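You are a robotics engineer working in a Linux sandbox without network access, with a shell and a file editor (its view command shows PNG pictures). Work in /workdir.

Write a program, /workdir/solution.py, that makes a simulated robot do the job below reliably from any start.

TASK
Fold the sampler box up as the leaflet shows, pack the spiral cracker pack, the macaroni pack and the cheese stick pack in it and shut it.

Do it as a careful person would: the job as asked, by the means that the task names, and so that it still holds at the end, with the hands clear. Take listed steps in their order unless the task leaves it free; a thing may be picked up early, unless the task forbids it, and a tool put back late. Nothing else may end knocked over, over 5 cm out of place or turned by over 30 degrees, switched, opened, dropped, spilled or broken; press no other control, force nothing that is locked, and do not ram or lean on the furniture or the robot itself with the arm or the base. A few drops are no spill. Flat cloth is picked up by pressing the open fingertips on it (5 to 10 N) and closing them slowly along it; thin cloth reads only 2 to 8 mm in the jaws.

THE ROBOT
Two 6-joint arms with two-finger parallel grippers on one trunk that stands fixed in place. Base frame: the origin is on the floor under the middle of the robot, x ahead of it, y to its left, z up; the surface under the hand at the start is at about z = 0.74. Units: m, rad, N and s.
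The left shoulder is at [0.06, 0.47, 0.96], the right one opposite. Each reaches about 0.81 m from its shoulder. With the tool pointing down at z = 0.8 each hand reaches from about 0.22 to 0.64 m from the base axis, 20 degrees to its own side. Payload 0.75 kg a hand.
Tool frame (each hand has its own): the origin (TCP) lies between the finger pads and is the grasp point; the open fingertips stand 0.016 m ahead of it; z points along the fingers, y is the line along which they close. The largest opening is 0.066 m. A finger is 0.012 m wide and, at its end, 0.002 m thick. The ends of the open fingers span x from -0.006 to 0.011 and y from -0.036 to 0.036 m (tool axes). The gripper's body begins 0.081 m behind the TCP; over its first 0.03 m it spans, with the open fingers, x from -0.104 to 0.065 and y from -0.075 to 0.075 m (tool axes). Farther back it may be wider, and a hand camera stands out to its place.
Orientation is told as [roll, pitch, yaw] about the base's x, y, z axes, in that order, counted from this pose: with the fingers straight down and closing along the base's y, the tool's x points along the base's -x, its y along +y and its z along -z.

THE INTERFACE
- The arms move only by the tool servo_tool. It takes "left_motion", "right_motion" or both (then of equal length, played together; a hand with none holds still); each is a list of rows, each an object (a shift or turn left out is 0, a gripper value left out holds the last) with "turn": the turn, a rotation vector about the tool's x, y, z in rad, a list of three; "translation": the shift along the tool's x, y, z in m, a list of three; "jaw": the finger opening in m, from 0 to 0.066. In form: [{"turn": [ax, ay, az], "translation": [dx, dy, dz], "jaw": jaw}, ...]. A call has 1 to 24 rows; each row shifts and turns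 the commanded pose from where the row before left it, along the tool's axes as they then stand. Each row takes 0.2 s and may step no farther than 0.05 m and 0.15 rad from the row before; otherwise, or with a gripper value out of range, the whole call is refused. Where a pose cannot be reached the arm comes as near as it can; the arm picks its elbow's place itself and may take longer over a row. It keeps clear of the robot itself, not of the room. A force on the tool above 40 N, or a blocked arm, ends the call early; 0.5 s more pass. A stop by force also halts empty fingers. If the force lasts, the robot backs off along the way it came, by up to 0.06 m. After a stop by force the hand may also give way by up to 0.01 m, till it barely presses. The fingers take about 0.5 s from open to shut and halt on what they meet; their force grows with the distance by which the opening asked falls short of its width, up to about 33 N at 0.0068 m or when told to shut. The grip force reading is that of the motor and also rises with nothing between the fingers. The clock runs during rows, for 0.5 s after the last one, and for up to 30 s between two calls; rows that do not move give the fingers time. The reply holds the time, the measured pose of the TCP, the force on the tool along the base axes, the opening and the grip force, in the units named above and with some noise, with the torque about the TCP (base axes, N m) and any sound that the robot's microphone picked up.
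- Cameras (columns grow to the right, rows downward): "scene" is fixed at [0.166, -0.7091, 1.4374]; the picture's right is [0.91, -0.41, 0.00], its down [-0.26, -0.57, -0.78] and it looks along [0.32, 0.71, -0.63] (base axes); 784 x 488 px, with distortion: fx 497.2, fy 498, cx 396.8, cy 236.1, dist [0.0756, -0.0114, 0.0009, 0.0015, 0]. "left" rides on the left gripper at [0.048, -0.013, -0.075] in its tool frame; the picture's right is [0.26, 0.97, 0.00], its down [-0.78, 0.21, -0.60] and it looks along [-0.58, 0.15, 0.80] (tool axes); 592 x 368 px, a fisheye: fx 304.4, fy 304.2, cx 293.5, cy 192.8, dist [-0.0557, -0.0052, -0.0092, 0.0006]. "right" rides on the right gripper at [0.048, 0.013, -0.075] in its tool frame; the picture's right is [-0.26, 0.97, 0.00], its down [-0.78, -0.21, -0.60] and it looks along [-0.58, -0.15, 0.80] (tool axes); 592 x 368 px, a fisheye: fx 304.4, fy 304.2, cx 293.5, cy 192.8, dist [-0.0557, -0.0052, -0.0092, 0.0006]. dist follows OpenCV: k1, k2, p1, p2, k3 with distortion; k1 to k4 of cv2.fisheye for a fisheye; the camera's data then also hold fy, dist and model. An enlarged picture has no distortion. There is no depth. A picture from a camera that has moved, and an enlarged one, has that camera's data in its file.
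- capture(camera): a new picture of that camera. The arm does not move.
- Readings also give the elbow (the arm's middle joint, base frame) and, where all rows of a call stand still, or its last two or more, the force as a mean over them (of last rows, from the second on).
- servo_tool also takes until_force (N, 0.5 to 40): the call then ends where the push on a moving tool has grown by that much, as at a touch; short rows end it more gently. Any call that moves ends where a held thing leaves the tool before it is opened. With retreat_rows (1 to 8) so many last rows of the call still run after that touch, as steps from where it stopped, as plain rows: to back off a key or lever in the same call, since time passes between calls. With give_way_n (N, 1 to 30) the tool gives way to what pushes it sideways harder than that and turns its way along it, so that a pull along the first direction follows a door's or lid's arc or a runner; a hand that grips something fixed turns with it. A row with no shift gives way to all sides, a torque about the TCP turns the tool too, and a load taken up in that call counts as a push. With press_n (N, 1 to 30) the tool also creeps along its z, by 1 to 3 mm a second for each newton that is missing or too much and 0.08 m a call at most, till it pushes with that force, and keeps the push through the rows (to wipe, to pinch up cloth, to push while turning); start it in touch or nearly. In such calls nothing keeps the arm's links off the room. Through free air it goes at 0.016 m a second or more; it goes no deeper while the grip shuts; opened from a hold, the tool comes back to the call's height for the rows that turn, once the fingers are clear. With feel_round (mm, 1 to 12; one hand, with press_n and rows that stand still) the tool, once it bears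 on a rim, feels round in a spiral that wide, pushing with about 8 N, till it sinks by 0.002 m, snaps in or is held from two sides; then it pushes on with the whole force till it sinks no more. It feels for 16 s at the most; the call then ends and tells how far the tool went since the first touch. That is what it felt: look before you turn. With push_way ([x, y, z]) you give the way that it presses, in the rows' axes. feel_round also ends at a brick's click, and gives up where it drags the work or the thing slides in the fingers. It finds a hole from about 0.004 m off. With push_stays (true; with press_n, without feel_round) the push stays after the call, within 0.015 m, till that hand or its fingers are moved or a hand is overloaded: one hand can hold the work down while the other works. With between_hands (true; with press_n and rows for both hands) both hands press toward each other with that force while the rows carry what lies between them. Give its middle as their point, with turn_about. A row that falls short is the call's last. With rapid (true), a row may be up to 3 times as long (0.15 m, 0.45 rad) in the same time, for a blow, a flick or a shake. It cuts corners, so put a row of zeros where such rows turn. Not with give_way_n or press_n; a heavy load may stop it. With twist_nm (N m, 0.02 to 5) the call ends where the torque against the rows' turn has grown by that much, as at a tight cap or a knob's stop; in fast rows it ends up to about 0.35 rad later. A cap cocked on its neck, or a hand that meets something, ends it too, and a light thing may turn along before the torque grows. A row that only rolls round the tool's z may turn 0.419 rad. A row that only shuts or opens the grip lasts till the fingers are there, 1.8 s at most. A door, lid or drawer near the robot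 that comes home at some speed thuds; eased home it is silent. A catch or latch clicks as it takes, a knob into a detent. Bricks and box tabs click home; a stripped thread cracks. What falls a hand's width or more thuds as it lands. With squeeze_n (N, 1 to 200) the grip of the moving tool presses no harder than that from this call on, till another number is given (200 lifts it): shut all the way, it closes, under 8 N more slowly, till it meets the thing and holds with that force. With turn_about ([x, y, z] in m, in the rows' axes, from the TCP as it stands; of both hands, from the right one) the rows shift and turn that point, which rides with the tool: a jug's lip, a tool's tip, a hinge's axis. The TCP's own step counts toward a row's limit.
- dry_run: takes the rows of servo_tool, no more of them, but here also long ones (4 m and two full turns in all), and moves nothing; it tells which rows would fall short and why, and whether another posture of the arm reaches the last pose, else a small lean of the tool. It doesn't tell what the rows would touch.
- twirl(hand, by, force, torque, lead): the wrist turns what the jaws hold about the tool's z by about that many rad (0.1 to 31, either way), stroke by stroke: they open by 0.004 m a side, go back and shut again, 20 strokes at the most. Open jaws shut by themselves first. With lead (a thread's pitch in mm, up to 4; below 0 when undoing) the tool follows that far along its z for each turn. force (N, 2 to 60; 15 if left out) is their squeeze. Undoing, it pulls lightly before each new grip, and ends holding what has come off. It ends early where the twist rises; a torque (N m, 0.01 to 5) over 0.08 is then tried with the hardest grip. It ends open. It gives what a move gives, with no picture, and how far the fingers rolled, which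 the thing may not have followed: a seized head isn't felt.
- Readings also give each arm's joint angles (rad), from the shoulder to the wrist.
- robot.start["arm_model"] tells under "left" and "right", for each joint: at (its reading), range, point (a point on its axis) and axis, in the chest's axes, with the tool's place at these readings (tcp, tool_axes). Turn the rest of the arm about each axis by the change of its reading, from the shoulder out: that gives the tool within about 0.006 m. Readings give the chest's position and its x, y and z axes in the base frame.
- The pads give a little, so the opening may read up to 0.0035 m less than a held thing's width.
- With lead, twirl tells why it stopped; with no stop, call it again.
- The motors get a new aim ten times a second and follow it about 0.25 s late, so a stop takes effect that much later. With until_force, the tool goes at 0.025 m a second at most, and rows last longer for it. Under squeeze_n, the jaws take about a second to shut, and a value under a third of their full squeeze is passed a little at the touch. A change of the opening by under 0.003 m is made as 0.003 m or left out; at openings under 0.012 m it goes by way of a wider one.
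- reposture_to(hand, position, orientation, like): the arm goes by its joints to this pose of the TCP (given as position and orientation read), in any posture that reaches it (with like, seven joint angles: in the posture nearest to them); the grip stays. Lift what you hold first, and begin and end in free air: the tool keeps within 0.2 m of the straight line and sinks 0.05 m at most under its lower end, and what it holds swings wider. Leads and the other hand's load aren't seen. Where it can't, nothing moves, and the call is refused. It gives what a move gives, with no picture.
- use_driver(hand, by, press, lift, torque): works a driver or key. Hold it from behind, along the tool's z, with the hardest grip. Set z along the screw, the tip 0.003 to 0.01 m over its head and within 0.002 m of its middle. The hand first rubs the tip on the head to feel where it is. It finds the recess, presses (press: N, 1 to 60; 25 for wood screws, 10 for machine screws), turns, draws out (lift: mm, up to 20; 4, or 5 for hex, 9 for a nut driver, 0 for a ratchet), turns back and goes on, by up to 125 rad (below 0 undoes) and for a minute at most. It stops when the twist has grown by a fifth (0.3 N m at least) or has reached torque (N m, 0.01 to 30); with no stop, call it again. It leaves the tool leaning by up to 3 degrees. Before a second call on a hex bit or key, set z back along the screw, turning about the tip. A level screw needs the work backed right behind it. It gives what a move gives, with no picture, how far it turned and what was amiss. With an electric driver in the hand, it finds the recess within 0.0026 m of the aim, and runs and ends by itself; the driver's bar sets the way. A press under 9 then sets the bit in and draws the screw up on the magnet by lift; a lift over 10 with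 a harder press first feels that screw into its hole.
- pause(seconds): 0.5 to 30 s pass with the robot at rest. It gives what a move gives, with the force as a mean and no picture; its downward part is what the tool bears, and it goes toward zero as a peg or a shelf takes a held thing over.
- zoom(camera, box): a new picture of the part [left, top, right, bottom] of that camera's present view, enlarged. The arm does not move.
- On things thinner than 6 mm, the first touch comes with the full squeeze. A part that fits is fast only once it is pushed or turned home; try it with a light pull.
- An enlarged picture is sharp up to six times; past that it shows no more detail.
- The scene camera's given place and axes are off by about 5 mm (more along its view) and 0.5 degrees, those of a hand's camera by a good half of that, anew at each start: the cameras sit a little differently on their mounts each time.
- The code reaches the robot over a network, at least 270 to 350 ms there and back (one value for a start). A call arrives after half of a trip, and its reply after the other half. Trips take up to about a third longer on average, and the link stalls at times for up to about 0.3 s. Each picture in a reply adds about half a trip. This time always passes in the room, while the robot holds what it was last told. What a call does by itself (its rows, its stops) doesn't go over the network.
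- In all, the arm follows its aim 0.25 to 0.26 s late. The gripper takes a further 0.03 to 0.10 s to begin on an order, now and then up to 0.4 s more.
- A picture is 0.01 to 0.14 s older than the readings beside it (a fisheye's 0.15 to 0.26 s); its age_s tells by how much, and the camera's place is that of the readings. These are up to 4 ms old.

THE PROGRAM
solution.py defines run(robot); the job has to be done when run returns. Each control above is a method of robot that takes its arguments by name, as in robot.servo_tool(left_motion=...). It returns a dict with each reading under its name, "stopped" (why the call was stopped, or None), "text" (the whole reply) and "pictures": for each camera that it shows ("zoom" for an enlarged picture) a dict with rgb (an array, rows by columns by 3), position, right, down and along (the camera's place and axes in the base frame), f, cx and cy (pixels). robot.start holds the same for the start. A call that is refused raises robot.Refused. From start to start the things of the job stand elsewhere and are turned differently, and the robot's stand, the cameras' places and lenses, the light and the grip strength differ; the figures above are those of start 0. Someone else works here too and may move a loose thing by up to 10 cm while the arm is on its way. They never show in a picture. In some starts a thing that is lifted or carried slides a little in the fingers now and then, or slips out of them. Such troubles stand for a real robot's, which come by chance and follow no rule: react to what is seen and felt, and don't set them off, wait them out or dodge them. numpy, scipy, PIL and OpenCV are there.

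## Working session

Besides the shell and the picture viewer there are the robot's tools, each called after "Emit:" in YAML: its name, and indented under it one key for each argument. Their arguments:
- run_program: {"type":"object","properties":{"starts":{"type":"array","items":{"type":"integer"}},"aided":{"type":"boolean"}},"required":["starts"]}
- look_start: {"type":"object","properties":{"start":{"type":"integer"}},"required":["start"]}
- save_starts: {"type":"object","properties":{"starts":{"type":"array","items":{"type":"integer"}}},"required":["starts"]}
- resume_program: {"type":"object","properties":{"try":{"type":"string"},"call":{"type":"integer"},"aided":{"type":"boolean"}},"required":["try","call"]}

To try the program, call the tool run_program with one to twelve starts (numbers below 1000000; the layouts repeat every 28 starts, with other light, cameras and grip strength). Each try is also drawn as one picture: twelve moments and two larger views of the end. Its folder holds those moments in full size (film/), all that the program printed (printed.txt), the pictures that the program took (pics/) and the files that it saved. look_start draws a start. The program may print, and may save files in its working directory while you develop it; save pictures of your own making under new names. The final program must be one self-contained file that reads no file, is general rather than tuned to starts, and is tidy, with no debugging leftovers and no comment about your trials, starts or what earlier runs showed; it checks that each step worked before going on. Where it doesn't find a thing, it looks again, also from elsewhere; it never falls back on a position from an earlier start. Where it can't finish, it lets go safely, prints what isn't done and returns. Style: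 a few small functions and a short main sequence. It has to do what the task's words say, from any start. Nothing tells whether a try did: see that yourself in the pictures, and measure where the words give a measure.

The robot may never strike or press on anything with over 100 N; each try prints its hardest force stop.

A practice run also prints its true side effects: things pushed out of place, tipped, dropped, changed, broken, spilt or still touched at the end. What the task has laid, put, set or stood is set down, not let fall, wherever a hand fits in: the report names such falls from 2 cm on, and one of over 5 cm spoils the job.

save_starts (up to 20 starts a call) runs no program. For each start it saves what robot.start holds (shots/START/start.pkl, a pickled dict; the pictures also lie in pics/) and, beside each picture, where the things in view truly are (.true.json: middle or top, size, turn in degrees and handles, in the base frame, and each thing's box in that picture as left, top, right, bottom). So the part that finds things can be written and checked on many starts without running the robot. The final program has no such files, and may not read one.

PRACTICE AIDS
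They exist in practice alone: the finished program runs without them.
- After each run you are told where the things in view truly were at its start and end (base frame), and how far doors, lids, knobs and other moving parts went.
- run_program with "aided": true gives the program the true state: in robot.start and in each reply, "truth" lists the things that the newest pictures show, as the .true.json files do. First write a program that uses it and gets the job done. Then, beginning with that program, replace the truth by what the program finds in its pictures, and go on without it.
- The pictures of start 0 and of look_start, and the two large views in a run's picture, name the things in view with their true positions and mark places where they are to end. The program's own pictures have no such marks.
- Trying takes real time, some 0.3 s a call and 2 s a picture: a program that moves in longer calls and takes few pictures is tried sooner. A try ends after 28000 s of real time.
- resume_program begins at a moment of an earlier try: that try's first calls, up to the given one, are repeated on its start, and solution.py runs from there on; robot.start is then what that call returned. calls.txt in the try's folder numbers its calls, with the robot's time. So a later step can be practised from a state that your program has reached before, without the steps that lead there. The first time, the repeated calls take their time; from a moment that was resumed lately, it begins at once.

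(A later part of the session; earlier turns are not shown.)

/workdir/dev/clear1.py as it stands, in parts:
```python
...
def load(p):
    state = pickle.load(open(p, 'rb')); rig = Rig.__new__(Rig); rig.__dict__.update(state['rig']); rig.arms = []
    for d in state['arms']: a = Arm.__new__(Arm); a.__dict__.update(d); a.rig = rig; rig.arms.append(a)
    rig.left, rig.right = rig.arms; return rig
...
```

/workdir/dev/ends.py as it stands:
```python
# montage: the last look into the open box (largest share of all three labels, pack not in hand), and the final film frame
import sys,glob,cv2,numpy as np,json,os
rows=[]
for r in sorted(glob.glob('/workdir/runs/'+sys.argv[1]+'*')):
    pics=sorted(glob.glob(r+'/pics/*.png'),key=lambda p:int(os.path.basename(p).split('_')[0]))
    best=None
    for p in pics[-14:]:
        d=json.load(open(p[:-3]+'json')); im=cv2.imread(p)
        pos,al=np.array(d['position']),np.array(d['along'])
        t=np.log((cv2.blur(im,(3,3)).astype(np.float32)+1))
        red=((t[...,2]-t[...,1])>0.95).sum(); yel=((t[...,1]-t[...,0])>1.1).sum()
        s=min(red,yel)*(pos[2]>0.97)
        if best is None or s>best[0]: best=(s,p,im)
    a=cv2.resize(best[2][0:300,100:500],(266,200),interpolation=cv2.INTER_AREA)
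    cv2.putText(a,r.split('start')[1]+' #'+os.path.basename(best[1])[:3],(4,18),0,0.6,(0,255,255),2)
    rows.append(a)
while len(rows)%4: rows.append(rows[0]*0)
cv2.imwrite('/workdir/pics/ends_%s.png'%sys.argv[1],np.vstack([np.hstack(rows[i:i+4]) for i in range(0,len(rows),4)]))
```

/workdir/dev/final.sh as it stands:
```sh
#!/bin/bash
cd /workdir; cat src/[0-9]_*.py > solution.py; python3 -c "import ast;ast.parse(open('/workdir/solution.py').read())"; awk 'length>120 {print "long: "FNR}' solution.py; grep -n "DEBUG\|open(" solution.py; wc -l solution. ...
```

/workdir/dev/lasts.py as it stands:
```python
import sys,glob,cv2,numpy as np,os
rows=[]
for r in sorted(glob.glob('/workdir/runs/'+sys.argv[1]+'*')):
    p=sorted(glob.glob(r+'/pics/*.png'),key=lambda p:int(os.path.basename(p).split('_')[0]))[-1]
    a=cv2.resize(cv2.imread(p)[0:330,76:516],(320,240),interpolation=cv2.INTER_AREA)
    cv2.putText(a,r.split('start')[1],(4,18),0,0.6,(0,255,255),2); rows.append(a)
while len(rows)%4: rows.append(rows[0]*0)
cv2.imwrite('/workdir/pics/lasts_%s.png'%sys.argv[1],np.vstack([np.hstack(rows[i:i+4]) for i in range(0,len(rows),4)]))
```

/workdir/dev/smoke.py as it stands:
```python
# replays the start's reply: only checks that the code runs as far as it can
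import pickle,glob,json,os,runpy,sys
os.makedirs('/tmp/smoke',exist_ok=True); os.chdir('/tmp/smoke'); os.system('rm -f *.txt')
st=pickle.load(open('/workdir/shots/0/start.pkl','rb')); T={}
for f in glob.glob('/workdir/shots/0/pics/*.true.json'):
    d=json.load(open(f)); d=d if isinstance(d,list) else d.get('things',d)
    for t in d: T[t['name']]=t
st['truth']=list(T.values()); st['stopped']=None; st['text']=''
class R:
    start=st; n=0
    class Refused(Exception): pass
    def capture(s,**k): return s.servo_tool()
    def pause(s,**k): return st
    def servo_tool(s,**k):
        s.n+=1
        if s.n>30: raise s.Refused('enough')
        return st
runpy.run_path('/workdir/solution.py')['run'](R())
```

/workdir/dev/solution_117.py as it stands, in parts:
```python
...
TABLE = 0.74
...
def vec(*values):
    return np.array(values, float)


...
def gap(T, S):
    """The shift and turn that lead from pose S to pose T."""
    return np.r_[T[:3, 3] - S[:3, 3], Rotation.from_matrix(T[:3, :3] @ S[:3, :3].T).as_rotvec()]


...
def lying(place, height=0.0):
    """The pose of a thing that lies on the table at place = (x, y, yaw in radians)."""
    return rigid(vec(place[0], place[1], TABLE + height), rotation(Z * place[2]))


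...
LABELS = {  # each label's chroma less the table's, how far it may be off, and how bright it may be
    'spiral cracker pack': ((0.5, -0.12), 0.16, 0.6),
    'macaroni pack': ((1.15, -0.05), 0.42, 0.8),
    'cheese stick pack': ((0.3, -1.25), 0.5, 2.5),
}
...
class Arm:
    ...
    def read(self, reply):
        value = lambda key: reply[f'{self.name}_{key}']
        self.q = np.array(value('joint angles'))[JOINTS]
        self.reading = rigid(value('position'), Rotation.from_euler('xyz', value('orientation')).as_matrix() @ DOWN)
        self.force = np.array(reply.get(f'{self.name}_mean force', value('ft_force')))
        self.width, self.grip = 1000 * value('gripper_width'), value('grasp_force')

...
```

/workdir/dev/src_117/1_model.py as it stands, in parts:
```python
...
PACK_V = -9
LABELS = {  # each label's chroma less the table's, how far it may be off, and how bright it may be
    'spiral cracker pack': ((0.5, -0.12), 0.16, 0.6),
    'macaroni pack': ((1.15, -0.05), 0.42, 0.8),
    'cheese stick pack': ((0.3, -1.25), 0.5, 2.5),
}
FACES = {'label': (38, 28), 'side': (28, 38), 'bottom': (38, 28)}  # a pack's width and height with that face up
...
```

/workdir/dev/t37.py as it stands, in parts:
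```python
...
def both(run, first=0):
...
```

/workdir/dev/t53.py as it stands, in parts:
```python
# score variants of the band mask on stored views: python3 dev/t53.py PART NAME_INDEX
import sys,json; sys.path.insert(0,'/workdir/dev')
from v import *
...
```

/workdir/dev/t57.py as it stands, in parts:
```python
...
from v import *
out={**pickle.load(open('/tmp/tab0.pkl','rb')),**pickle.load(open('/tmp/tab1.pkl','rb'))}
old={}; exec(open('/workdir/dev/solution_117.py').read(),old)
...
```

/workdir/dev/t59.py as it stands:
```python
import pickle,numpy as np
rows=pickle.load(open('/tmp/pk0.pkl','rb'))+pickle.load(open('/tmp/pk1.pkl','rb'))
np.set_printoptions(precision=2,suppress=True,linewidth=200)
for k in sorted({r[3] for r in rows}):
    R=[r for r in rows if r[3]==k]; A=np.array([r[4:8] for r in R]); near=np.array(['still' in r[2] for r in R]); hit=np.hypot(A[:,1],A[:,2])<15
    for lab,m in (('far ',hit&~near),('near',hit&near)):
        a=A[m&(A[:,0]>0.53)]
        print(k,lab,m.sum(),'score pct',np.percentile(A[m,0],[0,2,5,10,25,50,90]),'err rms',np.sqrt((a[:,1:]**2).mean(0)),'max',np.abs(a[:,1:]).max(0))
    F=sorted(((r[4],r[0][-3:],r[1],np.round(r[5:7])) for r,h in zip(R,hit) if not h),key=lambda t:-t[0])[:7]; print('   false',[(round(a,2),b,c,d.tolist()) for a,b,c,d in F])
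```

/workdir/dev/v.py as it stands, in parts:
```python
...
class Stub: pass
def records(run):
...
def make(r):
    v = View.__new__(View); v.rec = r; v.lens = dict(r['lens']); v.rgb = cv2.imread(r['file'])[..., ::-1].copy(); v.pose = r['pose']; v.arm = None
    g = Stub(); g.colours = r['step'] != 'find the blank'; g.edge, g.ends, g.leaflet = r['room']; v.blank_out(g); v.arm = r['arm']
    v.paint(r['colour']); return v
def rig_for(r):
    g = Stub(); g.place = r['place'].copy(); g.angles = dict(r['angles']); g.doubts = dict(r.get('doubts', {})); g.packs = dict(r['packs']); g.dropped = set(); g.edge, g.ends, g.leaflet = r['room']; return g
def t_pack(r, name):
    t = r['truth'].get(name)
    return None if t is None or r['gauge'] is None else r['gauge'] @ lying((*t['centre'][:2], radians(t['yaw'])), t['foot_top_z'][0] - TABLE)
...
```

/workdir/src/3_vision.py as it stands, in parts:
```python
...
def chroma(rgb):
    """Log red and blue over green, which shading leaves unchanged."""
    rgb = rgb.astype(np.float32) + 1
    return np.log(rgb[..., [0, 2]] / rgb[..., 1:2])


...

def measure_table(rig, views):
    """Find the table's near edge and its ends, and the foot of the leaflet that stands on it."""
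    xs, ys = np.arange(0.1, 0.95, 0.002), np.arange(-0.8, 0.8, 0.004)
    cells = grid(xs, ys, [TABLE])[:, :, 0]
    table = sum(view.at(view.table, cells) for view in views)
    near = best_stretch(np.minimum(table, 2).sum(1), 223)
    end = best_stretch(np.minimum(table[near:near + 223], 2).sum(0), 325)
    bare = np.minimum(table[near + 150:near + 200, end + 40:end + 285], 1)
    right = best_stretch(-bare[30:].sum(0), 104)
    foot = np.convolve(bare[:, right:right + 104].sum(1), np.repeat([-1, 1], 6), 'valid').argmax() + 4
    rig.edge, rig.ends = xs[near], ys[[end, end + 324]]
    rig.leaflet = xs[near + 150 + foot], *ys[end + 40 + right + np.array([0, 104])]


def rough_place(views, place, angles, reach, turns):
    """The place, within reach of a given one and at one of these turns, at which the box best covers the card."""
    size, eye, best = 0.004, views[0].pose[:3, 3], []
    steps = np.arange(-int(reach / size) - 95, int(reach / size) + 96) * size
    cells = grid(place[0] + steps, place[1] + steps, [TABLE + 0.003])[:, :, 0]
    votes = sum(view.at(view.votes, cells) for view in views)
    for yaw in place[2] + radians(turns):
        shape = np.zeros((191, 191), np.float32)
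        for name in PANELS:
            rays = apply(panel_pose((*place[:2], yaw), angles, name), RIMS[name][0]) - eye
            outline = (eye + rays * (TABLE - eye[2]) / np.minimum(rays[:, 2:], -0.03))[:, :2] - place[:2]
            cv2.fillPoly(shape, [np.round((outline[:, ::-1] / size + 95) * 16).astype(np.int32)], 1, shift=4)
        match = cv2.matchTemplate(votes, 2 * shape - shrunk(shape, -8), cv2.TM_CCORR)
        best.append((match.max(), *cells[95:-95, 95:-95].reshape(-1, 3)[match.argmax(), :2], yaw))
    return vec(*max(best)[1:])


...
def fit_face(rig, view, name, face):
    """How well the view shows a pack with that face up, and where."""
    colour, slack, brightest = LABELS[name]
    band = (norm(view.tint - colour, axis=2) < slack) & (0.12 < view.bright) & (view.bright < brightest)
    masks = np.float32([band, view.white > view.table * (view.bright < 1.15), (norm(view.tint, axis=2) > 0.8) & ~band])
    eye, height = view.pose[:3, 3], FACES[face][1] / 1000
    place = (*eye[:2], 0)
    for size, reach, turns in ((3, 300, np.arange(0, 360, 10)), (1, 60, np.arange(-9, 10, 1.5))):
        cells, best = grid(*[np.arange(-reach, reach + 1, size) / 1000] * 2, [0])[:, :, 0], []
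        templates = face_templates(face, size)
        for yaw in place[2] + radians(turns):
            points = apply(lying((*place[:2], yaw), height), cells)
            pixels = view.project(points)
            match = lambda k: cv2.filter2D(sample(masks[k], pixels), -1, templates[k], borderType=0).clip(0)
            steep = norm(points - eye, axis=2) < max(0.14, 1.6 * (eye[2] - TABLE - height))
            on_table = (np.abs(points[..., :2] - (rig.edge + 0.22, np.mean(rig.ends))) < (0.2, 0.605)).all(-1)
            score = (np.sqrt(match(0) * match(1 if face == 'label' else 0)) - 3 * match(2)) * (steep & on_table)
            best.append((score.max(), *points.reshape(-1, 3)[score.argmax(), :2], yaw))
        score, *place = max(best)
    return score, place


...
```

```bash
cd /workdir; python3 - <<'E'
import sys; sys.path.insert(0,'/workdir/dev')
from v import *
import v as M
out={**pickle.load(open('/tmp/tab0.pkl','rb')),**pickle.load(open('/tmp/tab1.pkl','rb'))}
text=M.src[M.src.index('def measure_table'):M.src.index('def rough_place')]
for cap in (1,2,3,4):
    G=dict(M.__dict__); exec(text.replace('end + 285], 1)','end + 285], %d)'%cap),G); rows=[]
    for s,o in sorted(out.items()):
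        L=o['leaf']
        if not o['cal'] or L is None: continue
        w=Stub(); w.at=lambda im,c: im; g=Stub(); w.table=np.float32(o['maps'][1][0]); G['measure_table'](g,[w])
        c=np.array(L['centre'][:2]); y=np.radians(L['yaw']); d=np.array([np.cos(y),np.sin(y)]); n=np.array([-d[1],d[0]]); n=max((d,-d,n,-n),key=lambda a:a[0]); ft=c-n*L['size'][1]/2
        rows.append(1000*vec(g.leaflet[0]-ft[0],g.leaflet[1]-ft[1]+.21))
    print(cap,np.round(np.percentile(rows,[0,2,5,50,95,98,100],axis=0)).T.tolist())
p='src/3_vision.py'; s=open(p).read()
a="""    band = (norm(view.tint - colour, axis=2) < slack) & (0.12 < view.bright) & (view.bright < brightest)
    masks = np.float32([band, view.white > view.table * (view.bright < 1.15), (norm(view.tint, axis=2) > 0.8) & ~band])
"""
b="""    unlettered = cv2.blur(cv2.morphologyEx(view.rgb, cv2.MORPH_OPEN, np.ones((5, 5), np.uint8)), (3, 3))
    tint, bright = chroma(unlettered) - view.colour[:2], unlettered[..., 1] / view.colour[2]
    band = (norm(tint - colour, axis=2) < slack) & (0.12 < bright) & (bright < brightest)
    masks = np.float32([band, view.white > view.table * (view.bright < 1.15), (norm(tint, axis=2) > 0.8) & ~band])
"""
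assert a in s; open(p,'w').write(s.replace(a,b))
E
cat > dev/t58.py <<'E'
# true and false scores of the pack detector: old (0) against new (5)
import sys; sys.path.insert(0,'/workdir/dev')
from t53 import *
old={}; exec(open('/workdir/dev/solution_117.py').read(),old)
name=list(LABELS)[int(sys.argv[1])]
runs=sorted(d for p in ('081','084','093','102') for d in glob.glob(f'/workdir/runs/{p}_*'))
rows=[]
for d in runs:
    try: R=records(os.path.basename(d))
    except Exception as e: continue
    R=[r for r in R if r['arm'] and ('find_pack' in r['who'] or 'still_there' in r['who']) and t_pack(r,name) is not None and r['truth'][name]['tilt']<10 and norm(t_pack(r,name)[:2,3]-r['pose'][:2,3])<0.3]
    for r in R[::2]:
        T=t_pack(r,name); v=make(r); g=rig_for(r)
        for k,f in ((0,old['fit_face']),(5,fit_face)):
            s,p=f(g,v,name,'label')
            e=np.r_[1000*(inv(T)@np.r_[p[0],p[1],TABLE,1])[:2],(np.degrees(gap(lying(p),T)[5])+90)%180-90]
            rows.append((r['run'],r['n'],r['who'],k,float(s),*e,r['file']))
pickle.dump(rows,open(f'/tmp/pq{sys.argv[1]}.pkl','wb'))
E
sed -i "s#^rows=.*#import sys; rows=pickle.load(open(sys.argv[1],'rb'))#" dev/t59.py
(timeout 540 python3 dev/t58.py 1 & timeout 540 python3 dev/t58.py 2; wait) 2>&1 | tail -3; python3 dev/t59.py /tmp/pq1.pkl; python3 dev/t59.py /tmp/pq2.pkl
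```

```text
1 [[-5.0, -2.0, -1.0, 6.0, 12.0, 16.0, 37.0], [-14.0, -10.0, -4.0, 2.0, 9.0, 11.0, 15.0]]
2 [[-5.0, -1.0, -1.0, 5.0, 12.0, 16.0, 37.0], [-14.0, -10.0, -4.0, 2.0, 9.0, 11.0, 13.0]]
3 [[-3.0, -1.0, -1.0, 5.0, 10.0, 14.0, 16.0], [-14.0, -10.0, -4.0, 2.0, 9.0, 11.0, 13.0]]
4 [[-3.0, -2.0, -1.0, 4.0, 10.0, 12.0, 14.0], [-14.0, -10.0, -4.0, 2.0, 9.0, 11.0, 13.0]]
0 far  185 score pct [0.03 0.16 0.21 0.41 0.75 0.77 0.81] err rms [1.59 1.04 1.45] max [7.81 2.86 8.22]
0 near 93 score pct [0.03 0.2  0.33 0.54 0.77 0.79 0.81] err rms [0.89 0.91 0.84] max [2.49 2.82 2.12]
   false [(0.55, '239', 60, [-14.0, -16.0]), (0.55, '238', 472, [-14.0, -16.0]), (0.53, '237', 490, [19.0, 5.0]), (0.42, '232', 446, [21.0, 4.0]), (0.39, '260', 439, [24.0, 9.0]), (0.3, '243', 60, [-14.0, 19.0]), (0.28, '242', 450, [-19.0, 5.0])]
5 far  183 score pct [0.06 0.19 0.27 0.54 0.8  0.83 0.87] err rms [1.54 1.06 1.72] max [7.81 2.86 9.72]
5 near 93 score pct [0.03 0.23 0.35 0.58 0.81 0.82 0.85] err rms [1.05 1.13 3.11] max [ 4.76  5.93 27.01]
   false [(0.65, '239', 60, [-15.0, -13.0]), (0.63, '238', 472, [-14.0, -16.0]), (0.53, '237', 490, [19.0, 5.0]), (0.51, '239', 100, [-23.0, -14.0]), (0.42, '232', 446, [20.0, 4.0]), (0.39, '260', 439, [24.0, 9.0]), (0.3, '224', 551, [1.0, -26.0])]
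0 far  111 score pct [0.11 0.35 0.56 0.72 0.79 0.82 0.86] err rms [1.4  1.02 1.88] max [ 7.71  3.11 16.13]
0 near 77 score pct [0.56 0.71 0.8  0.81 0.83 0.85 0.88] err rms [1.24 1.01 0.76] max [5.53 2.99 3.3 ]
   false [(0.16, '258', 66, [-2.0, -26.0]), (0.16, '230', 64, [0.0, -26.0]), (0.09, '234', 655, [22.0, 8.0]), (0.09, '258', 52, [23.0, 22.0]), (0.07, '234', 527, [20.0, 14.0]), (0.06, '234', 591, [20.0, 13.0]), (0.03, '230', 50, [22.0, 22.0])]
5 far  111 score pct [0.1  0.34 0.57 0.64 0.7  0.78 0.84] err rms [1.45 1.04 1.93] max [ 7.71  3.11 16.13]
5 near 77 score pct [0.63 0.69 0.74 0.75 0.77 0.8  0.84] err rms [1.25 0.97 0.79] max [5.53 2.55 3.3 ]
   false [(0.16, '258', 66, [-2.0, -26.0]), (0.16, '230', 64, [0.0, -26.0]), (0.1, '234', 655, [22.0, 7.0]), (0.09, '258', 52, [23.0, 22.0]), (0.09, '234', 527, [20.0, 14.0]), (0.06, '234', 591, [20.0, 13.0]), (0.03, '230', 50, [11.0, 24.0])]
```

```bash
cd /workdir; python3 - <<'E'
p='src/3_vision.py'; s=open(p).read()
for a,b in (("end + 285], 1)","end + 285], 4)"),("colour, slack, brightest = LABELS[name]","colour, slack, brightest, stroke = LABELS[name]"),("np.ones((5, 5), np.uint8)), (3, 3))","np.ones((stroke, stroke), np.uint8)), (3, 3))")):
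    assert s.count(a)==1,a; s=s.replace(a,b)
open(p,'w').write(s)
p='src/1_model.py'; s=open(p).read()
for a,b in (("# each label's chroma less the table's, how far it may be off, and how bright it may be","# chroma less the table's, how far it may be off, greatest brightness, pixels of pale lettering to ignore"),("0.16, 0.6)","0.16, 0.6, 5)"),("0.42, 0.8)","0.42, 0.8, 1)"),("0.5, 2.5)","0.5, 2.5, 1)")):
    assert s.count(a)==1,a; s=s.replace(a,b)
open(p,'w').write(s)
E
grep -n "^LABELS" -A4 src/1_model.py; cat > dev/t60.py <<'E'
import sys; sys.path.insert(0,'/workdir/dev')
from t53 import *
old={}; exec(open('/workdir/dev/solution_117.py').read(),old)
name='spiral cracker pack'; n=0
for d in sorted(glob.glob('/workdir/runs/*/views.pkl')):
    d=d.split('/')[-2]
    if int(d[:3])<74: continue
    try: R=records(d)
    except Exception: continue
    R=[r for r in R if r['arm'] and ('find_pack' in r['who'] or 'still_there' in r['who']) and t_pack(r,name) is not None]
    tipped=[r for r in R if r['truth'][name]['tilt']>60][:4]
    flat=[r for r in R if r['truth'][name]['tilt']<10][-1:] if d[:3]=='102' else []
    for r in tipped+flat:
        v=make(r); g=rig_for(r); T=t_pack(r,name); o=[]
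        for f in (old['fit_face'],fit_face):
            o.append(' '.join('%s %.2f/%2.0f'%(face[0],s,1000*norm(vec(*p[:2])-T[:2,3])) for face in FACES for s,p in [f(g,v,name,face)]))
        print(d,r['n'],'tilt',round(r['truth'][name]['tilt']),' | '.join(o))
E
timeout 550 python3 dev/t60.py
```

```text
141:LABELS = {  # chroma less the table's, how far it may be off, greatest brightness, pixels of pale lettering to ignore
142-    'spiral cracker pack': ((0.5, -0.12), 0.16, 0.6, 5),
143-    'macaroni pack': ((1.15, -0.05), 0.42, 0.8, 1),
144-    'cheese stick pack': ((0.3, -1.25), 0.5, 2.5, 1),
145-}
084_start234 510 tilt 90 l 0.20/21 s 0.74/ 1 b 0.56/ 3 | l 0.20/21 s 0.73/ 1 b 0.56/ 3
084_start234 512 tilt 90 l 0.39/ 8 s 0.69/ 0 b 0.61/ 2 | l 0.39/ 8 s 0.66/ 0 b 0.64/ 2
084_start234 514 tilt 90 l 0.45/ 6 s 0.64/ 1 b 0.57/ 5 | l 0.51/11 s 0.62/ 0 b 0.55/ 6
084_start234 516 tilt 90 l 0.33/10 s 0.60/ 2 b 0.47/11 | l 0.33/10 s 0.59/ 2 b 0.47/12
102_start256 529 tilt 0 l 0.68/ 2 s 0.35/16 b 0.27/13 | l 0.80/ 1 s 0.43/16 b 0.37/ 8
102_start257 534 tilt 0 l 0.69/ 2 s 0.34/16 b 0.29/ 8 | l 0.83/ 2 s 0.55/15 b 0.42/13
102_start258 574 tilt 0 l 0.67/ 0 s 0.34/17 b 0.28/ 9 | l 0.78/ 0 s 0.47/13 b 0.36/ 9
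102_start259 574 tilt 0 l 0.62/ 1 s 0.35/17 b 0.29/10 | l 0.71/ 1 s 0.42/13 b 0.35/ 9
102_start260 510 tilt 0 l 0.67/ 1 s 0.35/19 b 0.30/10 | l 0.78/ 1 s 0.47/13 b 0.38/ 9
102_start261 542 tilt 0 l 0.66/ 1 s 0.34/16 b 0.29/ 9 | l 0.75/ 1 s 0.37/13 b 0.33/12
102_start262 614 tilt 0 l 0.67/ 3 s 0.37/16 b 0.31/ 7 | l 0.83/ 2 s 0.41/17 b 0.40/ 8
102_start263 679 tilt 0 l 0.66/ 2 s 0.33/15 b 0.28/ 7 | l 0.78/ 2 s 0.43/12 b 0.38/ 7
102_start264 523 tilt 0 l 0.64/ 1 s 0.30/17 b 0.24/14 | l 0.71/ 1 s 0.34/17 b 0.29/12
102_start265 485 tilt 0 l 0.68/ 1 s 0.34/16 b 0.28/ 8 | l 0.83/ 1 s 0.49/15 b 0.38/12
102_start266 548 tilt 0 l 0.64/ 1 s 0.34/16 b 0.28/ 8 | l 0.72/ 1 s 0.35/17 b 0.32/ 8
102_start267 601 tilt 0 l 0.68/ 2 s 0.34/15 b 0.29/ 7 | l 0.82/ 2 s 0.48/14 b 0.40/ 7
```

```bash
cd /workdir; dev/final.sh; cp solution.py dev/solution_119.py; python3 dev/smoke.py 2>&1 | tail -2; md5sum solution.py; python3 dev/ends.py 118; python3 dev/lasts.py 118; python3 - <<'E'
import cv2,numpy as np
a,b=cv2.imread('/workdir/pics/ends_118.png'),cv2.imread('/workdir/pics/lasts_118.png')
f=lambda im: cv2.resize(im,(640,360),interpolation=cv2.INTER_AREA)
cv2.imwrite('/workdir/pics/both.png',np.hstack([f(a),f(b)]))
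E
```

```text
1747 solution.py
49bf2f94a2e4e50deffee825c7ad6131  solution.py
Stopped: enough. Not done: find the blank; find the packs; fold the far side up; fold the near side up; fold the far front ear in; fold the near front ear in; fold the far back ear in; fold the near back ear in; raise the front wall; roll the inner wall over; fold the back wall and the flap; fold the far wing in; fold the near wing in; put the spiral cracker pack in; put the macaroni pack in; put the cheese stick pack in; raise the lid; shut the lid
49bf2f94a2e4e50deffee825c7ad6131  solution.py
```

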